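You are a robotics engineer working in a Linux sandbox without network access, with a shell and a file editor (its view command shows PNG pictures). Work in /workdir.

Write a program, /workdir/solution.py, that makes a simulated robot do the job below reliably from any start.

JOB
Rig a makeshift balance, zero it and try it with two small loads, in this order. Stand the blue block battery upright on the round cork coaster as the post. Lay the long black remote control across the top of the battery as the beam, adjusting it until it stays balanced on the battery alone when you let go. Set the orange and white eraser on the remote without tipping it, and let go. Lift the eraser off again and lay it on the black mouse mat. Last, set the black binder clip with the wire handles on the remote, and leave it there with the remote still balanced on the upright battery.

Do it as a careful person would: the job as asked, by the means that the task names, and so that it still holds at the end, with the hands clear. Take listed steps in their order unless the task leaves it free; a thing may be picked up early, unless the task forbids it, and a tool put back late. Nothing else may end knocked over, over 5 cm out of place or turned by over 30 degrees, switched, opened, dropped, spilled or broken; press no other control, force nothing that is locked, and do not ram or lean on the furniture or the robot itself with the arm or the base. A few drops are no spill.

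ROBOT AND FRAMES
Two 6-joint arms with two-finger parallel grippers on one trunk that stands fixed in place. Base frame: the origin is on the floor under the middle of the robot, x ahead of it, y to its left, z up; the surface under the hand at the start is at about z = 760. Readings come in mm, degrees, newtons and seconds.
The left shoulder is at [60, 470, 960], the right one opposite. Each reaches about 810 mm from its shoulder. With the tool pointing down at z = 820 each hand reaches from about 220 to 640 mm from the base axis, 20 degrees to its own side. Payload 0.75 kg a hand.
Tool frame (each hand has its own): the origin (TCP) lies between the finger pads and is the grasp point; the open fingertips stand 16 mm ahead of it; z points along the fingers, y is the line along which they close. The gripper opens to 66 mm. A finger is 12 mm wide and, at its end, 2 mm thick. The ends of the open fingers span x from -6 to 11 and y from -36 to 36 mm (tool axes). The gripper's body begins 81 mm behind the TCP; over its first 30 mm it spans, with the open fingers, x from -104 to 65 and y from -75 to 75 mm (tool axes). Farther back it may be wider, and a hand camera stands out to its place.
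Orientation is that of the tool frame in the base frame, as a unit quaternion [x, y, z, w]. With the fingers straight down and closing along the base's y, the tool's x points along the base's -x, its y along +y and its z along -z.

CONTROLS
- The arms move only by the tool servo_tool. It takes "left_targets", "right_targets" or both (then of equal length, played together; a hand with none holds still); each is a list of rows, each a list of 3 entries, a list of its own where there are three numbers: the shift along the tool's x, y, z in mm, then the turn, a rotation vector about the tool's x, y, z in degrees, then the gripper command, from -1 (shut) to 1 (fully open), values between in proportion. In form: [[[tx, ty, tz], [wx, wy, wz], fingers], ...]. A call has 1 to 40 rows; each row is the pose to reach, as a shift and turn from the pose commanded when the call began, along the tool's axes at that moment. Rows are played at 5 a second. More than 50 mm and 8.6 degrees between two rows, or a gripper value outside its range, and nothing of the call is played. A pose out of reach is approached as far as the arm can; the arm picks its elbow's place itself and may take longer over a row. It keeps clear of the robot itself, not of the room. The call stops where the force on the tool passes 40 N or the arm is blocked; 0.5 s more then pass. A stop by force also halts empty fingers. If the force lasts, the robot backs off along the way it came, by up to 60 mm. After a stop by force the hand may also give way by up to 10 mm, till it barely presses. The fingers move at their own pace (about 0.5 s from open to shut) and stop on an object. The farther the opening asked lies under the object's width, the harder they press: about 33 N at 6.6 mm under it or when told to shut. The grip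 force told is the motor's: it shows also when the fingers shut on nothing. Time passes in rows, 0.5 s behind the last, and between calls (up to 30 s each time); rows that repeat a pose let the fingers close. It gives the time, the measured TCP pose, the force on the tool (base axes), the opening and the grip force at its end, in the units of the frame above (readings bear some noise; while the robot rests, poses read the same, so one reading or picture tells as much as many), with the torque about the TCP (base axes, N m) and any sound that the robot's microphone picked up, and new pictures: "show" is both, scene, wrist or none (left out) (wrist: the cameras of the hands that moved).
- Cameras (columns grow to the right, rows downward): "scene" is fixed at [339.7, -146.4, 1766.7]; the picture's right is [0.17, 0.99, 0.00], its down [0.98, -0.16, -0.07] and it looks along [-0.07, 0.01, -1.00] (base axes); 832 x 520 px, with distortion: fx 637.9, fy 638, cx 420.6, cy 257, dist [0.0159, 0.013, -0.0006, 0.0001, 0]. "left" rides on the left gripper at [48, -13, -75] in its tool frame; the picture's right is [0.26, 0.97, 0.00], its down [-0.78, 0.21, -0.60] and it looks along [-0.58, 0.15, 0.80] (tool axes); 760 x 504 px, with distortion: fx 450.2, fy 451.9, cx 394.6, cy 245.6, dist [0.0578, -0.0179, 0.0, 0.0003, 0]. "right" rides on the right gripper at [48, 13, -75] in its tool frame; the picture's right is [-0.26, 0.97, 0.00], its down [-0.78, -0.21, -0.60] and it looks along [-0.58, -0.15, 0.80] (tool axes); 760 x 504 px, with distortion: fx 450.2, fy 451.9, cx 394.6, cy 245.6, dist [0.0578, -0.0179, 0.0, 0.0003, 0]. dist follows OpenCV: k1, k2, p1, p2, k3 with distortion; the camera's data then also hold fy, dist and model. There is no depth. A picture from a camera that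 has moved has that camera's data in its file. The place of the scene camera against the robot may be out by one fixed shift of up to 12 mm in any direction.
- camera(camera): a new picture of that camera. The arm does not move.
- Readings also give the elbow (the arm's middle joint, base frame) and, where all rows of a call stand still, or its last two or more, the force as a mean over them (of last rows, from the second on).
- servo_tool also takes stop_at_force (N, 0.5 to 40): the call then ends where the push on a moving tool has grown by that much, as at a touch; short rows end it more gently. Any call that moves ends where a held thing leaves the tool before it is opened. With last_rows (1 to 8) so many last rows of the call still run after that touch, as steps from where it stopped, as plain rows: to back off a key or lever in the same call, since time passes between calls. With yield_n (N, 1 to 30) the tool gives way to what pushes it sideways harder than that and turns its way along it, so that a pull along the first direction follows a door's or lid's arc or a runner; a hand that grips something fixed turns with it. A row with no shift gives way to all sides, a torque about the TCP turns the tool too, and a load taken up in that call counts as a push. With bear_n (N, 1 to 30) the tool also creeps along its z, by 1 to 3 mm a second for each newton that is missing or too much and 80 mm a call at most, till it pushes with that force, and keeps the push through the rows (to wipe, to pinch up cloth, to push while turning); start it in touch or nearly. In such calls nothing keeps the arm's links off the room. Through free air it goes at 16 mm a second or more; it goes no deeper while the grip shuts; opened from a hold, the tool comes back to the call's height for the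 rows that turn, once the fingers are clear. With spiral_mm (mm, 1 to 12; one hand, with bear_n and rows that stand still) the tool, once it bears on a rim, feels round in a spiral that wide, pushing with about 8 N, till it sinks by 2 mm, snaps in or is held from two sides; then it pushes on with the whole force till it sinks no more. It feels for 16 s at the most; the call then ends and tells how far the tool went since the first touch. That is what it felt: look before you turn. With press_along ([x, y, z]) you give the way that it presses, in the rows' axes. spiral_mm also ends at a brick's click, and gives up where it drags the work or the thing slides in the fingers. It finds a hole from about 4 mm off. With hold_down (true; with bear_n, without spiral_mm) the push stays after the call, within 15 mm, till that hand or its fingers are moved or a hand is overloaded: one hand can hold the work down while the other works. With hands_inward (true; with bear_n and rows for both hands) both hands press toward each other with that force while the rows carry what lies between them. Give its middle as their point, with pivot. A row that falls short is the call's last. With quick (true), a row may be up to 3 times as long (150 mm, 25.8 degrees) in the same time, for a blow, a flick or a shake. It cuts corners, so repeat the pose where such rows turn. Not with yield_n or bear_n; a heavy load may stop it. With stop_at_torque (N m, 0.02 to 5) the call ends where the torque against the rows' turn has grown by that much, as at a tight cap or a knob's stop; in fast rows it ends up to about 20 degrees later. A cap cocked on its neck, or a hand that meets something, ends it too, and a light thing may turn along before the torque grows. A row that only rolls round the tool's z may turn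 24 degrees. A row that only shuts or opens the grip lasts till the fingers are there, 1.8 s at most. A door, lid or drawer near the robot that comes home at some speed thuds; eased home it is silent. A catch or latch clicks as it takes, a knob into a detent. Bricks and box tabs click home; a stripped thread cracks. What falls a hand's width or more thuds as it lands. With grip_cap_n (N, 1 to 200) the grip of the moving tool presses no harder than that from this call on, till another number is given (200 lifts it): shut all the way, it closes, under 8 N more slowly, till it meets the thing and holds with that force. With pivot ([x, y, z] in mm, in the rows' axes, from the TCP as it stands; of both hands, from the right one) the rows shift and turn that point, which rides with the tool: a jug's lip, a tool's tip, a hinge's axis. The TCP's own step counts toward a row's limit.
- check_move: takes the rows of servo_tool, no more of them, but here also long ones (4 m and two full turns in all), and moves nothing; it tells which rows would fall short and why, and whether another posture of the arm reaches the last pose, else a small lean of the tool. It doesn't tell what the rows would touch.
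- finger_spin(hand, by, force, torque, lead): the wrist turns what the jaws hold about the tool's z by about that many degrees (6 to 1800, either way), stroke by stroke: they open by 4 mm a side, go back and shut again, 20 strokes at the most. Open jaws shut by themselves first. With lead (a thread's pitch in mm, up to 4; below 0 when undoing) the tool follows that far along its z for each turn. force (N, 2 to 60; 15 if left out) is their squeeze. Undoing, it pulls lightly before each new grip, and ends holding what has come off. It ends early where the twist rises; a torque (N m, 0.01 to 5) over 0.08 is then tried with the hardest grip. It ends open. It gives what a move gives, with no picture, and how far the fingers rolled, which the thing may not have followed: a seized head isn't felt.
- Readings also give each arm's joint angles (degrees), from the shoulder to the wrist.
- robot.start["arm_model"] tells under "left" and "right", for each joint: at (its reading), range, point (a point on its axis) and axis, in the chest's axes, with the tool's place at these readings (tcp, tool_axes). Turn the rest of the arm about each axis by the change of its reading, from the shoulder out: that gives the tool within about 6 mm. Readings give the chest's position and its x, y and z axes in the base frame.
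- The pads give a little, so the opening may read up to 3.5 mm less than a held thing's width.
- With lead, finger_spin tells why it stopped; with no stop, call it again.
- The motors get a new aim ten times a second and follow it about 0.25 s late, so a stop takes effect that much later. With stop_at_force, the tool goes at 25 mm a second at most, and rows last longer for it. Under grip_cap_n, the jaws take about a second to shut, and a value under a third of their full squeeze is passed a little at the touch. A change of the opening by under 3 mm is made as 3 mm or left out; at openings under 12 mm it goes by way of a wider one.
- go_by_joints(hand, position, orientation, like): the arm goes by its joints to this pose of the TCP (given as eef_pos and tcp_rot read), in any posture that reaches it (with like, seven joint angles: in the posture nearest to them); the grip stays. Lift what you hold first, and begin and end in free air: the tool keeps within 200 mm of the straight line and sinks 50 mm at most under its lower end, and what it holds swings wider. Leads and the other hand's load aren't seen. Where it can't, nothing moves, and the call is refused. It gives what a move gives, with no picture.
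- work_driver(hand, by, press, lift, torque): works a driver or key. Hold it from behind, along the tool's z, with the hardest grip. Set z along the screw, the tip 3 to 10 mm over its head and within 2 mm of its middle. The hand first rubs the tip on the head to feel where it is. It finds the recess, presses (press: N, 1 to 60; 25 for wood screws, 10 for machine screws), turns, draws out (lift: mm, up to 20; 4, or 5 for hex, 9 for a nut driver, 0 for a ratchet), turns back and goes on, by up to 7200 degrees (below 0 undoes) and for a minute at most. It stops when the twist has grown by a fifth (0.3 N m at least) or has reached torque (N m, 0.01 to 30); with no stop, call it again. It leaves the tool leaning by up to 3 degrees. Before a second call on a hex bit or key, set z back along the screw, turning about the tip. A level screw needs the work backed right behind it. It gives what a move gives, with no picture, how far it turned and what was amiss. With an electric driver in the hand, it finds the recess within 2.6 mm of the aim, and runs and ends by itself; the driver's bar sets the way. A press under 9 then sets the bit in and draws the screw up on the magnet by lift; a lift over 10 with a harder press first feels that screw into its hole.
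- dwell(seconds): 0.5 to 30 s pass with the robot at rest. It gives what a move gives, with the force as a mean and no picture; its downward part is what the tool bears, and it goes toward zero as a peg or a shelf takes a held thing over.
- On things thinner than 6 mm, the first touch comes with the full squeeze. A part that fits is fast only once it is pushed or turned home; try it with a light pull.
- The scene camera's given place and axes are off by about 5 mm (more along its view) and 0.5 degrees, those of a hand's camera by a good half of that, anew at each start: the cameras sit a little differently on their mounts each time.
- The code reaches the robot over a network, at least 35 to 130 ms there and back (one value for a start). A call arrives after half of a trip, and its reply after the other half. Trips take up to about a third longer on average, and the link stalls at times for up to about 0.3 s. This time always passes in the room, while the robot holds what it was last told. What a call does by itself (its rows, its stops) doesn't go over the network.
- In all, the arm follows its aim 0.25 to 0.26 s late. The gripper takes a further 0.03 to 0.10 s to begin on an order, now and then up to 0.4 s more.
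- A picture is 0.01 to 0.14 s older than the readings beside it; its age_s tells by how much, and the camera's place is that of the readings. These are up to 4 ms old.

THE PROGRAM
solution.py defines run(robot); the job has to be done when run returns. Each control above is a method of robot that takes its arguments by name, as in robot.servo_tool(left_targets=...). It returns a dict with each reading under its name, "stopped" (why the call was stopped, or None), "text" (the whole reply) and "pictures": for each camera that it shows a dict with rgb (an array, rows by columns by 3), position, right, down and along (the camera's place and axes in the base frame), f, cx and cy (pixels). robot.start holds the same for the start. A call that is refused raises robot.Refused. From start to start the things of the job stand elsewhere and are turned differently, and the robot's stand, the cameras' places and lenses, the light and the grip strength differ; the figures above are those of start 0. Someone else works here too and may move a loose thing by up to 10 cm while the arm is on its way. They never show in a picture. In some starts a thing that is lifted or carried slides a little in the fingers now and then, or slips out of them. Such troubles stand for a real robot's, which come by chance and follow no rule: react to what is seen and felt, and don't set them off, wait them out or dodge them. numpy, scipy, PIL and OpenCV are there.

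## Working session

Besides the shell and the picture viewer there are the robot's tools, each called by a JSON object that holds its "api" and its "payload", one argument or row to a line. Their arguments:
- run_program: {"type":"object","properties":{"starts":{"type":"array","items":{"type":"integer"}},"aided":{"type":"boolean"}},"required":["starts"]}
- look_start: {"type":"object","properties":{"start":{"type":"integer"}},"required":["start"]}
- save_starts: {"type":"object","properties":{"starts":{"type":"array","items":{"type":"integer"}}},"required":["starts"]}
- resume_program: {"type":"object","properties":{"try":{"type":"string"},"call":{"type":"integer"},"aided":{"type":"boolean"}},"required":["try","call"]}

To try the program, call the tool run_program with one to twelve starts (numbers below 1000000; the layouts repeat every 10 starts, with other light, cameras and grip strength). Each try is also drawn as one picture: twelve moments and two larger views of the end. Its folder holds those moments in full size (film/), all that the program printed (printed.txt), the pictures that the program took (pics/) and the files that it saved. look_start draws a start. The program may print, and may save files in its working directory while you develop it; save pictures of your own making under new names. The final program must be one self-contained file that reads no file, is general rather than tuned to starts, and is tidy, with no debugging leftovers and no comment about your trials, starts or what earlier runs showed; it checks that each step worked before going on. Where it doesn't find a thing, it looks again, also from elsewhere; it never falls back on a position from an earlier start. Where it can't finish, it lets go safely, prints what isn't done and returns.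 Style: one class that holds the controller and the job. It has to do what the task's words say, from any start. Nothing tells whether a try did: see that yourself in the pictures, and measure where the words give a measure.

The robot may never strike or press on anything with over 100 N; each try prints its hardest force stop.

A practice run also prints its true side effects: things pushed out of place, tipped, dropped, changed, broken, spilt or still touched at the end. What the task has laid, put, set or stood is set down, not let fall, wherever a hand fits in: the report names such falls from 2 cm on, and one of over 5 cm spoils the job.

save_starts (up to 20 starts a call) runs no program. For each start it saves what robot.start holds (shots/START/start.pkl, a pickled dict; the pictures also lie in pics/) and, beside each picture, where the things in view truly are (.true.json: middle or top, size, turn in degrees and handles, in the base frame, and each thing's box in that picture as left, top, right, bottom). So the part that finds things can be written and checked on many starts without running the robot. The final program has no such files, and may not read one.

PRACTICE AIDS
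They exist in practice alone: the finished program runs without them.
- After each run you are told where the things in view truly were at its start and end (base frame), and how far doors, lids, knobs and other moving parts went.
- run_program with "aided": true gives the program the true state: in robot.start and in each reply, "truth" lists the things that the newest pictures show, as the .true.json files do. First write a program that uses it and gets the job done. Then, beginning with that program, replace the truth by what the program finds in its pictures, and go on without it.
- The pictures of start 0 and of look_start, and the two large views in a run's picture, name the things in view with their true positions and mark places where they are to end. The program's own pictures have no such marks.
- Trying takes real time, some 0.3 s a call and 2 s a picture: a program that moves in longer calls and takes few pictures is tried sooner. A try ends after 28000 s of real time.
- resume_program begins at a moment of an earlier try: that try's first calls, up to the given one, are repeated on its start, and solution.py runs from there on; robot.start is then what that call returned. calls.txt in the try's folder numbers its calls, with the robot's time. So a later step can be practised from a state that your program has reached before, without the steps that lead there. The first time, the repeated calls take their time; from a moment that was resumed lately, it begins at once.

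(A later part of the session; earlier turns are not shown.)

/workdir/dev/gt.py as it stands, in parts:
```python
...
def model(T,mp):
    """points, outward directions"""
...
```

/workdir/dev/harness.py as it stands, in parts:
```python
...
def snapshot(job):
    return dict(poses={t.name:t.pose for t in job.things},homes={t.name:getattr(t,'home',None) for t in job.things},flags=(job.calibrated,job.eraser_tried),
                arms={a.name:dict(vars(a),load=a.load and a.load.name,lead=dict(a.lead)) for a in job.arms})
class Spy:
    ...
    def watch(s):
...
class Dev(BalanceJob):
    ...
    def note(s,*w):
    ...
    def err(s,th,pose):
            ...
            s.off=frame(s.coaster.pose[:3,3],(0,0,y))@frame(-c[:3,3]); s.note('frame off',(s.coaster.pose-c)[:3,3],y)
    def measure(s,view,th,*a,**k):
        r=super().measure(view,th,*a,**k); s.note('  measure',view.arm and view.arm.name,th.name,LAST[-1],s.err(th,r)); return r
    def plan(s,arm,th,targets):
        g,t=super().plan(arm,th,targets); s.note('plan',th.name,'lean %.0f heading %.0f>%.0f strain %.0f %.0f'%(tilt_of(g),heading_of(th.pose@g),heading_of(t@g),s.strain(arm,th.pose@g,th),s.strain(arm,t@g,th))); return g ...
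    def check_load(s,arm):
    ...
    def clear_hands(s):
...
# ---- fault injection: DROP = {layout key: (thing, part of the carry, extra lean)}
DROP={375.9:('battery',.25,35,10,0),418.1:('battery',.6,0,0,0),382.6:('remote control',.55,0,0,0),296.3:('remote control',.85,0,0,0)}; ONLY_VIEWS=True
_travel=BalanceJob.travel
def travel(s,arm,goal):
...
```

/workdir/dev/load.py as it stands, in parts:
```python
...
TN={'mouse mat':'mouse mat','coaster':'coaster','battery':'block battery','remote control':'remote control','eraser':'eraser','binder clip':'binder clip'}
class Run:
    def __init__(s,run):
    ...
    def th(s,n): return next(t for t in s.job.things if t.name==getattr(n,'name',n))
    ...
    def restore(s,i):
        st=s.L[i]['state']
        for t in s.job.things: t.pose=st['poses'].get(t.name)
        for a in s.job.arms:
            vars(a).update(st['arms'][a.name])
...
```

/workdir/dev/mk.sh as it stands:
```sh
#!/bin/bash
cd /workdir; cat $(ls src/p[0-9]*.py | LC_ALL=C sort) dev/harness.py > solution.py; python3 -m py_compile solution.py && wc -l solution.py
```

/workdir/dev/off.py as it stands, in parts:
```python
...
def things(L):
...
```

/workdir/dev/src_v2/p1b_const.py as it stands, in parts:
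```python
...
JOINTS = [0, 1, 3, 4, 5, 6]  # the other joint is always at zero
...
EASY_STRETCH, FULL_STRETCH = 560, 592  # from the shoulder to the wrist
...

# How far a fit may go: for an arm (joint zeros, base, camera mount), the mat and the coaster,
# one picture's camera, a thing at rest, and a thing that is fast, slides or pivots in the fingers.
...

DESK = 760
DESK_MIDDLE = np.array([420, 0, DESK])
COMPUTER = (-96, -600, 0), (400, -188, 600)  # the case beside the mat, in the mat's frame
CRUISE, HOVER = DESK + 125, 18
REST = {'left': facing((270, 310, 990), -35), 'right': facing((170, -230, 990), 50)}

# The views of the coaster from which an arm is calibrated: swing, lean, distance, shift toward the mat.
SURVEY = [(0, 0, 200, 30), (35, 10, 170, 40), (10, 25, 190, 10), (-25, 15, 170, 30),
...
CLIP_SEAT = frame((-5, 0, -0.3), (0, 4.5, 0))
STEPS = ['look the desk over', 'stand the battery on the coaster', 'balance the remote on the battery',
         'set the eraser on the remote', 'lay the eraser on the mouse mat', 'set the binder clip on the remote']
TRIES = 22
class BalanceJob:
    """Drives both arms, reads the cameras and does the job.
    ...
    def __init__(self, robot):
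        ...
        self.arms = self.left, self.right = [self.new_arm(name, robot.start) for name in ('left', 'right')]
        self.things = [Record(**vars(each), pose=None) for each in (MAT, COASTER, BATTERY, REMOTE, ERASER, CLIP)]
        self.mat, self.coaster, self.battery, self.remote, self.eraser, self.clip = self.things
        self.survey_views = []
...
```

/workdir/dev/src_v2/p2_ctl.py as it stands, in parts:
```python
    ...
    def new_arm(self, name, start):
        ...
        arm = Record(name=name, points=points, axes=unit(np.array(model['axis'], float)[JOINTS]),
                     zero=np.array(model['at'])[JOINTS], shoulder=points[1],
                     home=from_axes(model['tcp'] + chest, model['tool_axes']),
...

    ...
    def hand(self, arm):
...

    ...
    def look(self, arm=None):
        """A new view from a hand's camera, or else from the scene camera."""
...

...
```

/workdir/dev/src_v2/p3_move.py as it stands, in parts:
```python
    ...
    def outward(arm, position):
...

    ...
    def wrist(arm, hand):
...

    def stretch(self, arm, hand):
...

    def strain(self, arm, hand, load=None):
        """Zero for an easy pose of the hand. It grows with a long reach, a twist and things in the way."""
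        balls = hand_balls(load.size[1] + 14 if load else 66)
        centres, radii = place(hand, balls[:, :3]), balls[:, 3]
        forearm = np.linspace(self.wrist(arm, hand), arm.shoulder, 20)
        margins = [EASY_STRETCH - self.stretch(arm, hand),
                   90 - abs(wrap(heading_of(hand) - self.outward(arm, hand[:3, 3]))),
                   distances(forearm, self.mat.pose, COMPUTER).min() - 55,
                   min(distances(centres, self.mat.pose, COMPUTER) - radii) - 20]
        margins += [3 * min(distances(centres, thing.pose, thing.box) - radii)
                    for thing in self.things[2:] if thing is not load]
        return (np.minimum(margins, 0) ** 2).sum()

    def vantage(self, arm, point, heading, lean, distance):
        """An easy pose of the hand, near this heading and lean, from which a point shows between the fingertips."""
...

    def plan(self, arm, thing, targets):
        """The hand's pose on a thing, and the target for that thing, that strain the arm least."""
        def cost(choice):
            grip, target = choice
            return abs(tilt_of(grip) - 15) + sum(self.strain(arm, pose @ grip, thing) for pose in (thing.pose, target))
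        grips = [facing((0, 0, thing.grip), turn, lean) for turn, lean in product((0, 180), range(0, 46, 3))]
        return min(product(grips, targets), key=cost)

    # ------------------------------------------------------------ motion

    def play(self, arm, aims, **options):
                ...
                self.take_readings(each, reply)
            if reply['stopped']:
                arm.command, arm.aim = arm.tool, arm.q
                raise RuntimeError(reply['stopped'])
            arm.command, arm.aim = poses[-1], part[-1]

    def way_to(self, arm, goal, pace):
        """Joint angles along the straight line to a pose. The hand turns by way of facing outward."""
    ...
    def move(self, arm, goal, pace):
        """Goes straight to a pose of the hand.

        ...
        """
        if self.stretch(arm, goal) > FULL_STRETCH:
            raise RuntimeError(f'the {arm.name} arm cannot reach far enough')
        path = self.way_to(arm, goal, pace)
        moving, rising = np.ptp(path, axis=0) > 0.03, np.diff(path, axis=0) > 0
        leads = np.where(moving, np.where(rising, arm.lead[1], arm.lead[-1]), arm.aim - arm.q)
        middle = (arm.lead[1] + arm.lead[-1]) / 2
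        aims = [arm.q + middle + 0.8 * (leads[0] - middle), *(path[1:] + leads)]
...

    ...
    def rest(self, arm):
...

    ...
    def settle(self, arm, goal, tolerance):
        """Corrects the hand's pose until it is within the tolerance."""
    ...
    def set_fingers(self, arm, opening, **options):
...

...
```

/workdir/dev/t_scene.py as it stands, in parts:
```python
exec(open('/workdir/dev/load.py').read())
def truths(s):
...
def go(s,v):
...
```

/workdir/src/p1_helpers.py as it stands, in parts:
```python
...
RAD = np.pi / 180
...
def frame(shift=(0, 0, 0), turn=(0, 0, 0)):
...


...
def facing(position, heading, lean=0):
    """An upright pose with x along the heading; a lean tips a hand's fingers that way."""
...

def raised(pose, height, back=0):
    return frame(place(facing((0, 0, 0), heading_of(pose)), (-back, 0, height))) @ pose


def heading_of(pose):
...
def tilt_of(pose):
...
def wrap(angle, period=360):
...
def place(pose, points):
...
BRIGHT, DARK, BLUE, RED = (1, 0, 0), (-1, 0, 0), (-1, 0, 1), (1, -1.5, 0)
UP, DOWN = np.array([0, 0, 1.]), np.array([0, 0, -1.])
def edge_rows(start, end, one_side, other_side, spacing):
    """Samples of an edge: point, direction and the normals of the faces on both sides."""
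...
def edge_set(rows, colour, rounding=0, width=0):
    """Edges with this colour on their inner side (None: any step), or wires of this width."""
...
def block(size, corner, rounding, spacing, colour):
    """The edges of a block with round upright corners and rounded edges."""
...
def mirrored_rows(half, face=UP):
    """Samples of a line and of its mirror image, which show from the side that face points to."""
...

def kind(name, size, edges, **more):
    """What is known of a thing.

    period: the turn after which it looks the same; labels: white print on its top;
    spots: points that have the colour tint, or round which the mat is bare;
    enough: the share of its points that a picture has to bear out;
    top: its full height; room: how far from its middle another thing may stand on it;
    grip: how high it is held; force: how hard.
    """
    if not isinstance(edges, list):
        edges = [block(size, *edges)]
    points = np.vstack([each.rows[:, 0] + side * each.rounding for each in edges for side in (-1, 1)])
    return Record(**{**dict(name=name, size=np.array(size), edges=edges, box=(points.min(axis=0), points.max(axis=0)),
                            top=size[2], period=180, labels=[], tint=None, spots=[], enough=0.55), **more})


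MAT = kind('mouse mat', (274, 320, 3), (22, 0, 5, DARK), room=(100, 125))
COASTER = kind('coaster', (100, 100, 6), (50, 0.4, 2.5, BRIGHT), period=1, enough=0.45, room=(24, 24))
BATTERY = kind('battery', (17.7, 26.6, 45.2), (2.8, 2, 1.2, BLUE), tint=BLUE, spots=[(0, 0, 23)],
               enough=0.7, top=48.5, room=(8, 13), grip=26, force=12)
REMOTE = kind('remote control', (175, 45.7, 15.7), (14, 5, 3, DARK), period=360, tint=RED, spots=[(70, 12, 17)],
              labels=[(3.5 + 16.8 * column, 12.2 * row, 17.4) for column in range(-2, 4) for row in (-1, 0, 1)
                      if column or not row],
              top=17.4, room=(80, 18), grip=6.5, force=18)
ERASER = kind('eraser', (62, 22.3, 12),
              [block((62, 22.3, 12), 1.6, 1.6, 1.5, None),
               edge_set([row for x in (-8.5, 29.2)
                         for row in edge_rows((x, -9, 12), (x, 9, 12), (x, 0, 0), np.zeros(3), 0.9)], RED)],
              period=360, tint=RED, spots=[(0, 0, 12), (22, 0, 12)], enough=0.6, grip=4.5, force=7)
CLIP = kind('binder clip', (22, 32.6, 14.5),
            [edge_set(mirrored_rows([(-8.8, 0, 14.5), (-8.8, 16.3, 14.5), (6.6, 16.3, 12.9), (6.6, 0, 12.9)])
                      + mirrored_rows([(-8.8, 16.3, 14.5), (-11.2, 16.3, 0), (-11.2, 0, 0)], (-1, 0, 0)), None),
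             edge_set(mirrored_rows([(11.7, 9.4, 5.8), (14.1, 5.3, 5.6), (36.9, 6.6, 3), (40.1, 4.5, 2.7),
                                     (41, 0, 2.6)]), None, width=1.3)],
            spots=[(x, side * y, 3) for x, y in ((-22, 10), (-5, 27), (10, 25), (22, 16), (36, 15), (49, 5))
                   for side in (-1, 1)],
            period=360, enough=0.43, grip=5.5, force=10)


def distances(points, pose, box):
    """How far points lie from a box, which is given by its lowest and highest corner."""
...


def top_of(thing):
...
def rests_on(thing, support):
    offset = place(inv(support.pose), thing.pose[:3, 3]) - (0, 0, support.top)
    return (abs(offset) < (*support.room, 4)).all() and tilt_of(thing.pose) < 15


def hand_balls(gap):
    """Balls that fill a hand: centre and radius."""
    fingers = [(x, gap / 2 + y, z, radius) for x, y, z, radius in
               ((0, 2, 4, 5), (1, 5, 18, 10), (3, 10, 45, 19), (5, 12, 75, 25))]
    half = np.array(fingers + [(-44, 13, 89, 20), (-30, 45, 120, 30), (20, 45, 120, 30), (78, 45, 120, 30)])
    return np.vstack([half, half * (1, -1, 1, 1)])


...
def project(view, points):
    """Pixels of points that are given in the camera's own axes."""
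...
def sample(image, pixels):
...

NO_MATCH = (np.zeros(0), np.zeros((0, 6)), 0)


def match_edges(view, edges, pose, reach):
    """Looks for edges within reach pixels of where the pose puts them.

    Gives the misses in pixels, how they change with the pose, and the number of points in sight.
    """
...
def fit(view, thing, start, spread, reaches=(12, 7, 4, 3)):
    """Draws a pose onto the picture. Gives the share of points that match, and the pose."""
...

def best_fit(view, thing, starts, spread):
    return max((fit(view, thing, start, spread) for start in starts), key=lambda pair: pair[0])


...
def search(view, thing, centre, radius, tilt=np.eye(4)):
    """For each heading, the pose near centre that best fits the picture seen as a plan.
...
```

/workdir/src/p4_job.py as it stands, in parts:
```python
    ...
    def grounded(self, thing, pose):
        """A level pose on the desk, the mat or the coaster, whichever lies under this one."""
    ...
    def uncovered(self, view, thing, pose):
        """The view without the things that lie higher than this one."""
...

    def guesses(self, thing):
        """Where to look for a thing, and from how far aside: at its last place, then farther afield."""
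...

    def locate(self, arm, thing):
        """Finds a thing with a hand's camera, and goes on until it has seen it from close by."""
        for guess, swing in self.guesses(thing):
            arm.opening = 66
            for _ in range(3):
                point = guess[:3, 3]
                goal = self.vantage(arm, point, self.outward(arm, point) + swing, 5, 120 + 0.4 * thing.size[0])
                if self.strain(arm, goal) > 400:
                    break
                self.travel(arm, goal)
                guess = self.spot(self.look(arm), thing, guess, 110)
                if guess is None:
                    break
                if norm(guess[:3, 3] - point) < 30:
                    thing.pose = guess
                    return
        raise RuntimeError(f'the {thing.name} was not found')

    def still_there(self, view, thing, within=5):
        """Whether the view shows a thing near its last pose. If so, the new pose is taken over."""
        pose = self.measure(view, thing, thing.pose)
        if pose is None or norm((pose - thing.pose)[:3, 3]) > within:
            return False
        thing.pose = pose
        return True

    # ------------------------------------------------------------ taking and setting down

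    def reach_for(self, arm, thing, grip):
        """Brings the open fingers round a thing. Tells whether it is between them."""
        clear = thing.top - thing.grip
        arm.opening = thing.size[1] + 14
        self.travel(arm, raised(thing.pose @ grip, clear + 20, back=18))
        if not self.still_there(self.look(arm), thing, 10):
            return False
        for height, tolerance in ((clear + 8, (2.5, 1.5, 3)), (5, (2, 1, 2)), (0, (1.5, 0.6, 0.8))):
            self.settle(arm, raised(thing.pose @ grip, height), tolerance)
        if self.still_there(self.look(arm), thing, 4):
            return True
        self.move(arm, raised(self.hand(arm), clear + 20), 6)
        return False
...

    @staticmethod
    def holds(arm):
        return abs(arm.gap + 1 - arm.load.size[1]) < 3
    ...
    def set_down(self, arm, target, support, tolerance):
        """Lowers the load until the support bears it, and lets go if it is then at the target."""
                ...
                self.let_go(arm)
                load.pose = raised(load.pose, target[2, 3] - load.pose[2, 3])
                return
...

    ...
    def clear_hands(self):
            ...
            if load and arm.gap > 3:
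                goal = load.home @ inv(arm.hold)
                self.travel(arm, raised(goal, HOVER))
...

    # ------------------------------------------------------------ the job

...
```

```bash
cd /workdir && python3 - <<'E'
def sub(p,old,new):
    s=open(p).read(); assert old in s,old; open(p,'w').write(s.replace(old,new))
P='src/p1_helpers.py'
s=open(P).read()
a=s.index("def kind("); b=s.index("def distances(")
s=s[:a]+'''def kind(name, size, edges, **more):
    """What is known of a thing in one posture.

    period: the turn after which it looks the same; labels: white print on its top;
    spots: points that have the colour tint, or round which the mat is bare;
    enough: the share of its points that a picture has to bear out;
    top: its full height; room: how far from its middle another thing may stand on it;
    grip: how high it is held; force: how hard; upright: if it has toppled, its usual frame.
    """
    points = np.vstack([each.rows[:, 0] + side * each.rounding for each in edges for side in (-1, 1)])
    usual = dict(top=size[2], period=180, labels=[], tint=None, spots=[], enough=0.55, upright=None)
    return Record(name=name, size=np.array(size), edges=edges, box=(points.min(axis=0), points.max(axis=0)),
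                  **{**usual, **more})


def block_kind(name, size, outline, more_edges=(), **more):
    return kind(name, size, [block(size, *outline), *more_edges], **more)


def toppled_battery(width, height):
    return block_kind('battery', (45.2, width, height), (2, 2, 1.2, BLUE), tint=BLUE, spots=[(0, 0, height / 2)],
                      enough=0.7, grip=height / 2 - 3, force=12, upright=frame((-22.6, 0, height / 2), (0, 90, 0)))


def eraser(width, height):
    """The eraser, whose orange sleeve leaves one end bare."""
    sleeve = [row for x in (-8.5, 29.2) for row in
              edge_rows((x, 2 - width / 2, height), (x, width / 2 - 2, height), (x, 0, 0), np.zeros(3), width / 25)]
    return block_kind('eraser', (62, width, height), (1.6, 1.6, 1.5, None), [edge_set(sleeve, RED)], period=360,
                      tint=RED, spots=[(0, 0, height), (22, 0, height)], enough=0.6, grip=height / 2 - 1.5, force=7)


MAT = block_kind('mouse mat', (274, 320, 3), (22, 0, 5, DARK), room=(100, 125))
COASTER = block_kind('coaster', (100, 100, 6), (50, 0.4, 2.5, BRIGHT), period=1, enough=0.45, room=(24, 24))
BATTERY = block_kind('battery', (17.7, 26.6, 45.2), (2.8, 2, 1.2, BLUE), tint=BLUE, spots=[(0, 0, 23)],
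                     enough=0.7, top=48.5, room=(8, 13), grip=26, force=12)
REMOTE = block_kind('remote control', (175, 45.7, 15.7), (14, 5, 3, DARK), period=360, tint=RED, spots=[(70, 12, 17)],
                    labels=[(3.5 + 16.8 * column, 12.2 * row, 17.4) for column in range(-2, 4) for row in (-1, 0, 1)
                            if column or not row],
                    top=17.4, room=(80, 18), grip=6.5, force=18)
CLIP = kind('binder clip', (22, 32.6, 14.5),
            [edge_set(mirrored_rows([(-8.8, 0, 14.5), (-8.8, 16.3, 14.5), (6.6, 16.3, 12.9), (6.6, 0, 12.9)])
                      + mirrored_rows([(-8.8, 16.3, 14.5), (-11.2, 16.3, 0), (-11.2, 0, 0)], (-1, 0, 0)), None),
             edge_set(mirrored_rows([(11.7, 9.4, 5.8), (14.1, 5.3, 5.6), (36.9, 6.6, 3), (40.1, 4.5, 2.7),
                                     (41, 0, 2.6)]), None, width=1.3)],
            spots=[(x, side * y, 3) for x, y in ((-22, 10), (-5, 27), (10, 25), (22, 16), (36, 15), (49, 5))
                   for side in (-1, 1)],
            period=360, enough=0.43, grip=5.5, force=10)

# Each thing's postures, the usual one first.
POSTURES = [[MAT], [COASTER], [BATTERY, toppled_battery(26.6, 17.7), toppled_battery(17.7, 26.6)], [REMOTE],
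            [eraser(22.3, 12), eraser(12, 22.3)], [CLIP]]


'''+s[b:]
open(P,'w').write(s)
sub(P,'''def hand_balls(gap):
    """Balls that fill a hand: centre and radius."""
    fingers = [(x, gap / 2 + y, z, radius) for x, y, z, radius in
               ((0, 2, 4, 5), (1, 5, 18, 10), (3, 10, 45, 19), (5, 12, 75, 25))]
    half = np.array(fingers + [(-44, 13, 89, 20), (-30, 45, 120, 30), (20, 45, 120, 30), (78, 45, 120, 30)])
    return np.vstack([half, half * (1, -1, 1, 1)])
''','''def hand_balls(hand, gap):
    """The centres and radii of balls that fill a hand, from the fingertips to the body."""
    fingers = [(x, gap / 2 + y, z, radius) for x, y, z, radius in
               ((0, 2, 4, 5), (1, 5, 18, 10), (3, 10, 45, 19), (5, 12, 75, 25))]
    body = [(-44, 13, 89, 20), (-30, 45, 120, 30), (20, 45, 120, 30), (88, 20, 115, 30)]
    balls = np.array([(x, side * y, z, radius) for x, y, z, radius in fingers + body for side in (-1, 1)])
    return place(hand, balls[:, :3]), balls[:, 3]


def clearance(balls, pose, box):
    """How near the balls come to a box on their way down."""
    centres, radii = balls
    return min(min(distances(centres + height * UP, pose, box) - radii) for height in (0, 25, 50))
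''')
sub(P,'''def best_fit(view, thing, starts, spread):
    return max((fit(view, thing, start, spread) for start in starts), key=lambda pair: pair[0])
''','''def best_fit(view, thing, starts, *limits):
    return max((fit(view, thing, start, *limits) for start in starts), key=lambda pair: pair[0])


def refine(view, thing, pose):
    """Fits a thing at rest from a pose that is a few millimetres off."""
    starts = [pose @ frame((shift, 0, 0)) for shift in (0, -3, 3)]
    return best_fit(view, thing, starts, LYING if tilt_of(pose) < 3 else LEANING)


def glint(view, battery, pose):
    """How bright the picture is where a toppled battery in this pose has its terminals."""
    points = [(24.5, y, battery.top / 2 + z) for y in range(-9, 10) for z in (0, 3, 6)]
    return np.percentile(sample(view.rgb, project(view, place(inv(view.pose) @ pose, points)))[:, 0], 90)
''')
sub(P,'''NO_MATCH = (np.zeros(0), np.zeros((0, 6)), 0)
''','''NO_MATCH = (np.zeros(0), np.zeros((0, 6)), 0)

# How far a fit may shift and turn a thing that lies level or leans on something,
# and one that is fast, slides or pivots in the fingers.
LYING, LEANING = (6, 6, 0.2, 0.05, 0.05, 12), (6, 6, 8, 12, 8, 8)
FAST, SLIDING, PIVOTING = (0.4, 0.3, 0.4, 0.2, 0.3, 0.3), (5, 0.3, 5, 0.2, 0.3, 0.3), (5, 0.3, 5, 0.2, 10, 0.3)
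''')
P='src/p1b_const.py'
s=open(P).read()
a=s.index("# How far a fit may go"); b=s.index("DESK = 760")
s=s[:a]+'''# How far the calibration may go: for an arm (joint zeros, base, camera mount),
# for the mat and the coaster, and for one picture's camera.
ARM_SPREAD = np.r_[1.5, 1.5, 1.5, 3, 3, 3, 2, 2, 5, 0.3, 0.3, 0.3, 3, 3, 3, 0.3, 0.3, 0.3]
MARK_SPREAD = np.r_[20, 20, 1e-3, 1e-3, 1e-3, 2]
VIEW_SPREAD = np.r_[0.4, 0.4, 0.4, 0.1, 0.1, 0.1]

'''+s[b:]
open(P,'w').write(s)
sub(P,'''COMPUTER = (-96, -600, 0), (400, -188, 600)  # the case beside the mat, in the mat's frame
CRUISE''','''CRUISE''')
sub(P,'''# The views of the coaster''','''# What else stands on the desk, as boxes in the mat's frame.
COMPUTER = (-96, -600, 0), (400, -188, 600)
KEYBOARD = (-77, 173, 0), (60, 620, 35)
MOUSE = (67, -120, 0), (131, 6, 44)

# The views of the coaster''')
sub(P,'''        self.things = [Record(**vars(each), pose=None) for each in (MAT, COASTER, BATTERY, REMOTE, ERASER, CLIP)]
''','''        self.things = [Record(**vars(postures[0]), postures=postures, pose=None, support=None, taken_from=[])
                       for postures in POSTURES]
''')
P='src/p2_ctl.py'
sub(P,'''zero=np.array(model['at'])[JOINTS], shoulder=points[1],''','''zero=np.array(model['at'])[JOINTS], limits=np.array(model['range'])[JOINTS].T, shoulder=points[1],''')
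P='src/p3_move.py'
s=open(P).read()
a=s.index("    def strain("); b=s.index("    def vantage(")
s=s[:a]+'''    def strain(self, arm, hand, load=None):
        """Zero for an easy pose of the hand. It grows with a long reach, a twist and things in the way."""
        balls = centres, radii = hand_balls(hand, load.size[1] + 14 if load else 66)
        forearm = np.linspace(self.wrist(arm, hand), arm.shoulder, 20)
        margins = [EASY_STRETCH - self.stretch(arm, hand),
                   (45 - abs(wrap(heading_of(hand) - self.outward(arm, hand[:3, 3])))) / 4,
                   distances(forearm, self.mat.pose, COMPUTER).min() - 55,
                   clearance(balls, self.mat.pose, COMPUTER) - 20,
                   3 * (min((centres[:, 2] - radii)[4:]) - DESK - 15)]
        margins += [3 * clearance(balls, self.mat.pose, box) for box in (KEYBOARD, MOUSE)]
        margins += [3 * clearance(balls, thing.pose, thing.box) for thing in self.things[2:] if thing is not load]
        return (np.minimum(margins, 0) ** 2).sum()

'''+s[b:]
a=s.index("    def plan("); b=s.index("    # ------------------------------------------------------------ motion")
s=s[:a]+'''    def plan(self, arm, thing, targets):
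        """The hand's pose on a thing, and the target for that thing, that strain the arm least."""
        choices = []
        for turn, lean in product((0, 180), range(-45, 46, 3)):
            grip = facing((0, 0, thing.grip), turn, lean)
            cost = abs(lean - 15) + self.strain(arm, thing.pose @ grip, thing)
            choices += [(cost + self.strain(arm, target @ grip, thing), grip, target) for target in targets]
        return min(choices, key=lambda choice: choice[0])[1:]

'''+s[b:]
open(P,'w').write(s)
sub(P,'''            if reply['stopped']:
                arm.command, arm.aim = arm.tool, arm.q
                raise RuntimeError(reply['stopped'])
''','''            if reply['stopped'] or 'out of reach' in reply['text']:
                arm.command, arm.aim = arm.tool, arm.q
                raise RuntimeError(reply['stopped'] or f'the {arm.name} arm fell short')
''')
sub(P,'''        if self.stretch(arm, goal) > FULL_STRETCH:
            raise RuntimeError(f'the {arm.name} arm cannot reach far enough')
        path = self.way_to(arm, goal, pace)
''','''        path = self.way_to(arm, goal, pace)
        if self.stretch(arm, goal) > FULL_STRETCH or (np.clip(path[-1], *arm.limits) != path[-1]).any():
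            raise RuntimeError(f'the {arm.name} arm cannot reach that pose')
''')
P='src/p4_job.py'
s=open(P).read()
a=s.index("    def measure("); b=s.index("    def guesses(")
s=s[:a]+'''    def fit_level(self, view, thing, posture, near, radius):
        """The best fit of a thing that lies level, on the ground or as high as it was."""
        ground = self.grounded(thing, near)
        starts = [self.grounded(thing, pose) for _, pose in search(view, posture, ground[:3, 3], radius)[:8]]
        if near[2, 3] > ground[2, 3] + 20:
            starts += [near] + [pose for _, pose in search(view, posture, near[:3, 3], radius)[:4]]
        return refine(view, posture, best_fit(view, posture, starts, LYING)[1])

    def fit_leaning(self, view, thing, posture, near, radius):
        """The best fit of a thing that leans on something. Being freer, it has to match better."""
        ground = self.grounded(thing, near)
        tilts = [frame((0, 0, 4 + abs(roll) * RAD * posture.size[1] / 2), (roll, 0, 0)) for roll in (0, -25, 25)]
        starts = [pose for tilt in tilts for _, pose in search(view, posture, ground[:3, 3], radius, tilt)[:4]]
        matched, pose = refine(view, posture, best_fit(view, posture, starts, LEANING, (20, 12, 7, 4, 3))[1])
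        return matched * (matched > 0.6), pose

    def spot(self, view, thing, near, radius):
        """Whether the view shows a thing within radius of a pose. If so, its pose and posture are taken over."""
        view = self.uncovered(view, thing, near)
        for method in (self.fit_level, self.fit_leaning):
            fits = [(*method(view, thing, posture, near, radius), posture) for posture in thing.postures]
            matched, pose, posture = max(fits, key=lambda found: found[0] + 0.1 * (found is fits[0]))
            if matched > posture.enough:
                vars(thing).update(vars(posture), pose=pose)
                return True
        return False

    def still_there(self, view, thing, within=5):
        """Whether the view shows a thing near its last pose. If so, the new pose is taken over."""
        matched, pose = refine(self.uncovered(view, thing, thing.pose), thing, thing.pose)
        if matched < 0.75 * thing.enough or norm((pose - thing.pose)[:3, 3]) > within:
            return False
        thing.pose = pose
        return True

'''+s[b:]
a=s.index("    def locate("); b=s.index("    @staticmethod\n    def holds")
s=s[:a]+'''    def locate(self, arm, thing):
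        """Finds a thing with a hand's camera, and goes on until it has seen it from close by."""
        for guess, swing in self.guesses(thing):
            arm.opening = 66
            for _ in range(3):
                point = guess[:3, 3]
                goal = self.vantage(arm, point, self.outward(arm, point) + swing, 5, 120 + 0.4 * thing.size[0])
                if self.strain(arm, goal) > 400:
                    break
                self.travel(arm, goal)
                if not self.spot(self.look(arm), thing, guess, 110):
                    break
                guess = thing.pose
                if norm(guess[:3, 3] - point) < 30:
                    return
        raise RuntimeError(f'the {thing.name} was not found')

    # ------------------------------------------------------------ taking and setting down

    def reach_for(self, arm, thing, grip):
        """Brings the open fingers round a thing, and sees to it that it is between them."""
        clear = thing.top - thing.grip
        arm.opening = thing.size[1] + 14
        self.travel(arm, thing.pose @ raised(grip, clear + 20, back=18))
        if self.still_there(self.look(arm), thing, 10):
            for height, tolerance in ((clear + 8, (2.5, 1.5, 3)), (5, (2, 1, 2)), (0, (1.5, 0.6, 0.8))):
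                self.settle(arm, thing.pose @ raised(grip, height), tolerance)
            if self.still_there(self.look(arm), thing, 4):
                return
        raise RuntimeError(f'the {thing.name} is not where it was')

    def take(self, arm, thing, targets):
        """Picks a thing up in a way that suits one of the targets. Gives that target."""
        grip, target = self.plan(arm, thing, targets)
        self.reach_for(arm, thing, grip)
        self.set_fingers(arm, 0, grip_cap_n=thing.force)
        held = inv(self.hand(arm)) @ thing.pose
        pitch = np.arctan2(held[0, 2], held[2, 2]) / RAD
        arm.hold = frame(held[:3, 3] * (1, 0, 1), (0, pitch, 0)) @ frame(turn=(0, 0, 180 * (held[1, 1] < 0)))
        arm.load, thing.support = thing, None
        thing.taken_from.append(thing.pose)
        if not self.holds(arm):
            self.let_go(arm)
            raise RuntimeError(f'the fingers did not close on the sides of the {thing.name}')
        self.move(arm, raised(self.hand(arm), HOVER), 5)
        self.check_load(arm)
        return target

'''+s[b:]
a=s.index("    # ------------------------------------------------------------ the job")
s=s[:a]+'''    # ------------------------------------------------------------ putting things right

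    def free_spot(self, thing):
        """A point on the near half of the mat, well away from all other things."""
        grid = np.array(list(product(range(-90, 1, 15), range(-45, 91, 15), [self.mat.top])))
        spots = place(self.mat.pose, grid)
        room = np.min([distances(spots, other.pose, other.box) for other in self.things[1:] if other is not thing], 0)
        return spots[(np.minimum(room, 70) - 0.1 * norm(grid, axis=1)).argmax()]

    def shift(self, arm, thing, targets):
        """Takes a thing to one of these places on the ground, high over whatever lies between."""
        target = self.take(arm, thing, targets)
        self.move(arm, raised(self.hand(arm), max(DESK + 90 - self.hand(arm)[2, 3], 0)), 10)
        self.set_down(arm, target, self.mat, (3, 3))

    def put_aside(self, thing):
        """Takes the remote back to where it first lay, or a load to a free place on the mat."""
        if thing is self.remote:
            self.rest(self.right)
            self.locate(self.left, thing)
            self.shift(self.left, thing, both_ways(thing.taken_from[0]))
            self.rest(self.left)
        else:
            self.locate(self.right, thing)
            self.shift(self.right, thing, all_ways(self.free_spot(thing)))

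    def raise_battery(self):
        """Lays the toppled battery on the bare mat with its terminals to the left, and stands it up from there."""
        arm, battery, spot = self.right, self.battery, self.free_spot(self.battery)
        ready = facing(spot, self.outward(arm, spot) + 90)
        self.shift(arm, battery, both_ways(ready))
        self.locate(arm, battery)
        view = self.look(arm)
        battery.pose = max(both_ways(battery.pose), key=lambda pose: glint(view, battery, pose))
        if battery.pose[:3, 0] @ ready[:3, 0] < 0:
            self.shift(arm, battery, [ready])
        self.shift(arm, battery, [pose @ inv(battery.upright) for pose in all_ways(spot)])
        vars(battery).update(vars(BATTERY), pose=self.grounded(battery, battery.pose @ battery.upright))

    # ------------------------------------------------------------ the job

    @staticmethod
    def across(support):
        return both_ways(facing(top_of(support), heading_of(support.pose) + 90))

    def post_heading(self):
        """The battery's heading that puts its terminals in line with the left arm, which lays the beam."""
        return self.outward(self.left, self.coaster.pose[:3, 3]) + 90

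    def stand_battery(self):
        self.locate(self.right, self.coaster)
        self.locate(self.right, self.battery)
        if self.battery.upright is not None:
            self.raise_battery()
            return
        target = self.take(self.right, self.battery, both_ways(facing(top_of(self.coaster), self.post_heading())))
        self.set_down(self.right, target, self.coaster, (2, 2))

    def lay_remote(self):
        """The left hand measures the post from where it will lay the beam, while the right one keeps watch."""
        self.rest(self.right)
        grip, target = self.plan(self.left, self.remote, self.across(self.battery))
        middle = place(self.battery.pose, self.battery.size * (0, 0, 0.5))
        laying, aside = facing(middle, heading_of(target @ grip), tilt_of(grip)), inv(self.left.fingers)[1, 3]
        for distance in (55, 80, 110):
            self.travel(self.left, laying @ frame((-distance / 2, -aside, distance)))
            if self.still_there(self.look(self.left), self.battery, 10):
                break
        else:
            raise RuntimeError('the left hand does not see the battery')
        self.locate(self.left, self.remote)
        target = self.take(self.left, self.remote, self.across(self.battery))
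        self.travel(self.right, self.vantage(self.right, middle, self.post_heading(), 35, 180))
        self.set_down(self.left, target, self.battery, (2, 0.5))
        self.rest(self.left)

    def move_load(self, load, targets, support, tolerance):
        """Takes a load to one of the targets. Where the beam bars the way to it, that comes off first."""
        self.locate(self.right, load)
        grip, _ = self.plan(self.right, load, targets)
        balls = hand_balls(load.pose @ grip, load.size[1] + 14)
        if load.pose[2, 3] < self.remote.pose[2, 3] and clearance(balls, self.remote.pose, self.remote.box) < 0:
            self.put_aside(self.remote)
            self.put_aside(load)
        else:
            self.set_down(self.right, self.take(self.right, load, targets), support, tolerance)

    def set_eraser(self):
        self.move_load(self.eraser, self.across(self.remote), self.remote, (1, 1.5))

    def remove_eraser(self):
        self.move_load(self.eraser, all_ways(self.free_spot(self.eraser)), self.mat, (3, 3))

    def set_clip(self):
        self.move_load(self.clip, [pose @ CLIP_SEAT for pose in self.across(self.remote)], self.remote, (1, 1.5))

    def seen_on(self, thing, support):
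        """Whether a thing was set down on a support, and is seen to be still there."""
        if thing.support is support:
            self.locate(self.right, thing)
            thing.support = support if rests_on(thing, support) else None
        return thing.support is support

    def progress(self):
        """How many steps are done, as the cameras show it now."""
        if not self.calibrated:
            return 0
        if not self.seen_on(self.remote, self.battery):
            self.clear_coaster()
            stands = self.seen_on(self.battery, self.coaster)
            return 2 if stands and abs(wrap(heading_of(self.battery.pose) - self.post_heading(), 180)) < 15 else 1
        self.eraser_tried = self.eraser_tried or self.seen_on(self.eraser, self.remote)
        if not self.eraser_tried:
            return 3
        if not self.seen_on(self.eraser, self.mat):
            return 4
        return 6 if self.seen_on(self.clip, self.remote) else 5

    def clear_coaster(self):
        """With the beam down, the loads have to be tried anew, and what has fallen near the post has to go."""
        self.eraser_tried = False
        for load in (self.eraser, self.clip):
            if load.pose[2, 3] > DESK + 50:
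                load.pose, load.support = self.grounded(load, load.pose), None
        for thing in (self.remote, self.eraser, self.clip):
            near = distances(top_of(self.coaster), thing.pose, thing.box) < (110 if thing is self.remote else 45)
            if thing.taken_from and near:
                self.put_aside(thing)

    def run(self):
        actions = [self.survey, self.stand_battery, self.lay_remote, self.set_eraser, self.remove_eraser, self.set_clip]
        done, clear = 0, False
        for _ in range(TRIES):
            try:
                if not clear:
                    self.clear_hands()
                clear, done = True, self.progress()
                if done == len(STEPS):
                    break
                actions[done]()
            except (RuntimeError, self.robot.Refused) as trouble:
                print(f'Setback: {trouble}')
                clear = False
        try:
            self.clear_hands()
        except (RuntimeError, self.robot.Refused) as trouble:
            print(f'The hands could not be taken away: {trouble}')
        print('The job is done.' if done == len(STEPS) else 'Not done: ' + '; '.join(STEPS[done:]) + '.')


def run(robot):
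    BalanceJob(robot).run()
'''
open(P,'w').write(s)
sub(P,"load.pose = raised(load.pose, target[2, 3] - load.pose[2, 3])","load.pose, load.support = raised(load.pose, target[2, 3] - load.pose[2, 3]), support")
sub(P,"goal = load.home @ inv(arm.hold)","goal = load.taken_from[-1] @ inv(arm.hold)")
P='src/p1_helpers.py'
sub(P,'''def raised(''','''def both_ways(pose):
    return [pose, pose @ frame(turn=(0, 0, 180))]


def all_ways(position):
    return [facing(position, heading) for heading in range(0, 360, 30)]


def raised(''')
sub(P,"and tilt_of(thing.pose) < 15","and tilt_of(thing.pose) < 15 and thing.upright is None")

# harness
P='dev/harness.py'
sub(P,"homes={t.name:getattr(t,'home',None) for t in job.things}","post={t.name:[k for k,p in enumerate(t.postures) if p.edges is t.edges][0] for t in job.things}")
sub(P,"""    def measure(s,view,th,*a,**k):
        r=super().measure(view,th,*a,**k); s.note('  measure',view.arm and view.arm.name,th.name,LAST[-1],s.err(th,r)); return r
""","""    def still_there(s,view,th,*a,**k):
        r=super().still_there(view,th,*a,**k); s.note('  measure',view.arm and view.arm.name,th.name,LAST[-1],s.err(th,th.pose if r else None)); return r
    def spot(s,view,th,*a,**k):
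        n=len(LAST); r=super().spot(view,th,*a,**k); s.note('  spot',view.arm and view.arm.name,th.name,'/'.join('%.2f'%x for x in LAST[n+1::2]),s.err(th,th.pose if r else None)); return r
""")
sub(P,"tilt_of(g),heading_of(th.pose@g)","-np.arcsin(np.clip(-g[2,0],-1,1))/RAD,heading_of(th.pose@g)")
sub(P,"ONLY_VIEWS=True","ONLY_VIEWS=False")
P='dev/load.py'
sub(P,"        for t in s.job.things: t.pose=st['poses'].get(t.name)\n","        for t in s.job.things: vars(t).update(vars(t.postures[st.get('post',{}).get(t.name,0)]),pose=st['poses'].get(t.name))\n")
sub(P,"class Run:","ERASER=POSTURES[4][0]\nclass Run:")
E
dev/mk.sh; cd dev; python3 t_scene.py
```

```text
1258 solution.py
 0 |mou 0.91  -10  -12   1 |coa 0.97  -10  -10   0 |bat 0.87   -9  -14   8 |rem 0.87  -14   -5   1 |era 0.86  -12  -10  -1 |bin 0.44   73  -34 -86 6.5s [ 340.00 -146.00 1767.00]
 1 |mou 0.91   12   -2   0 |coa 0.98   12   -1   0 |bat 0.83   12   -5   0 |rem 0.82   11    1   0 |era 0.85   11   -1  -1 |bin 0.62   10  -17   2 7.0s [  356.00    68.00  1770.00]
 2 |mou 0.97   -1  -15   0 |coa 0.98   -2  -14   0 |bat 0.86   -3  -16   0 |rem 0.64   -3  -12  -1 |era 0.85   -3  -14  -1 |bin 0.61   -5  -32   2 8.3s [ 637.00  -13.00 1734.00]
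 3 |mou 0.86    2   14   1 |coa 0.98    1   15   0 |bat 0.88    1   15   0 |rem 0.89   -1   18   0 |era 0.83    1   16  -1 |bin 0.61    1   -1   2 8.3s [   37.00     2.00  1708.00]
 4 |mou 0.79   -1    8   0 |coa 0.98   -1    8   0 |bat 0.82   -2    8   0 |rem 0.70    1   10  -1 |era 0.85   -1    9  -1 |bin 0.58   -2   -6   2 7.4s [  722.00    48.00  2047.00]
 6 |mou 0.83   -8   14   1 |coa 0.98  -10   14   0 |bat 0.77   -7   13   8 |rem 0.92  -11   15   1 |era 0.85   -9   15  -1 |bin 0.60  -10   -2   2 8.4s [  -7.00   31.00 1692.00]
 5 |mou 0.87   -5  -14   0 |coa 0.98   -5  -14   0 |bat 0.86   -5  -16   0 |rem 0.90   -6  -12   0 |era 0.86   -6  -15  -1 |bin 0.57   -6  -31   2 7.2s [ 238.00   -4.00 1748.00]Traceback (most recent call last):
  File "/workdir/dev/t_scene.py", line 18, in <module>
    st=pickle.load(open(f'/workdir/shots/{s}/start.pkl','rb')); j=BalanceJob(Record(start=st)); go(s,j.view_of(st['pictures']['scene']));
                                                                                                     ~~~~~~~~~^^^^^^^^^^^^^^^^^^^^^^^^^
TypeError: BalanceJob.view_of() missing 1 required positional argument: 'arm'
```

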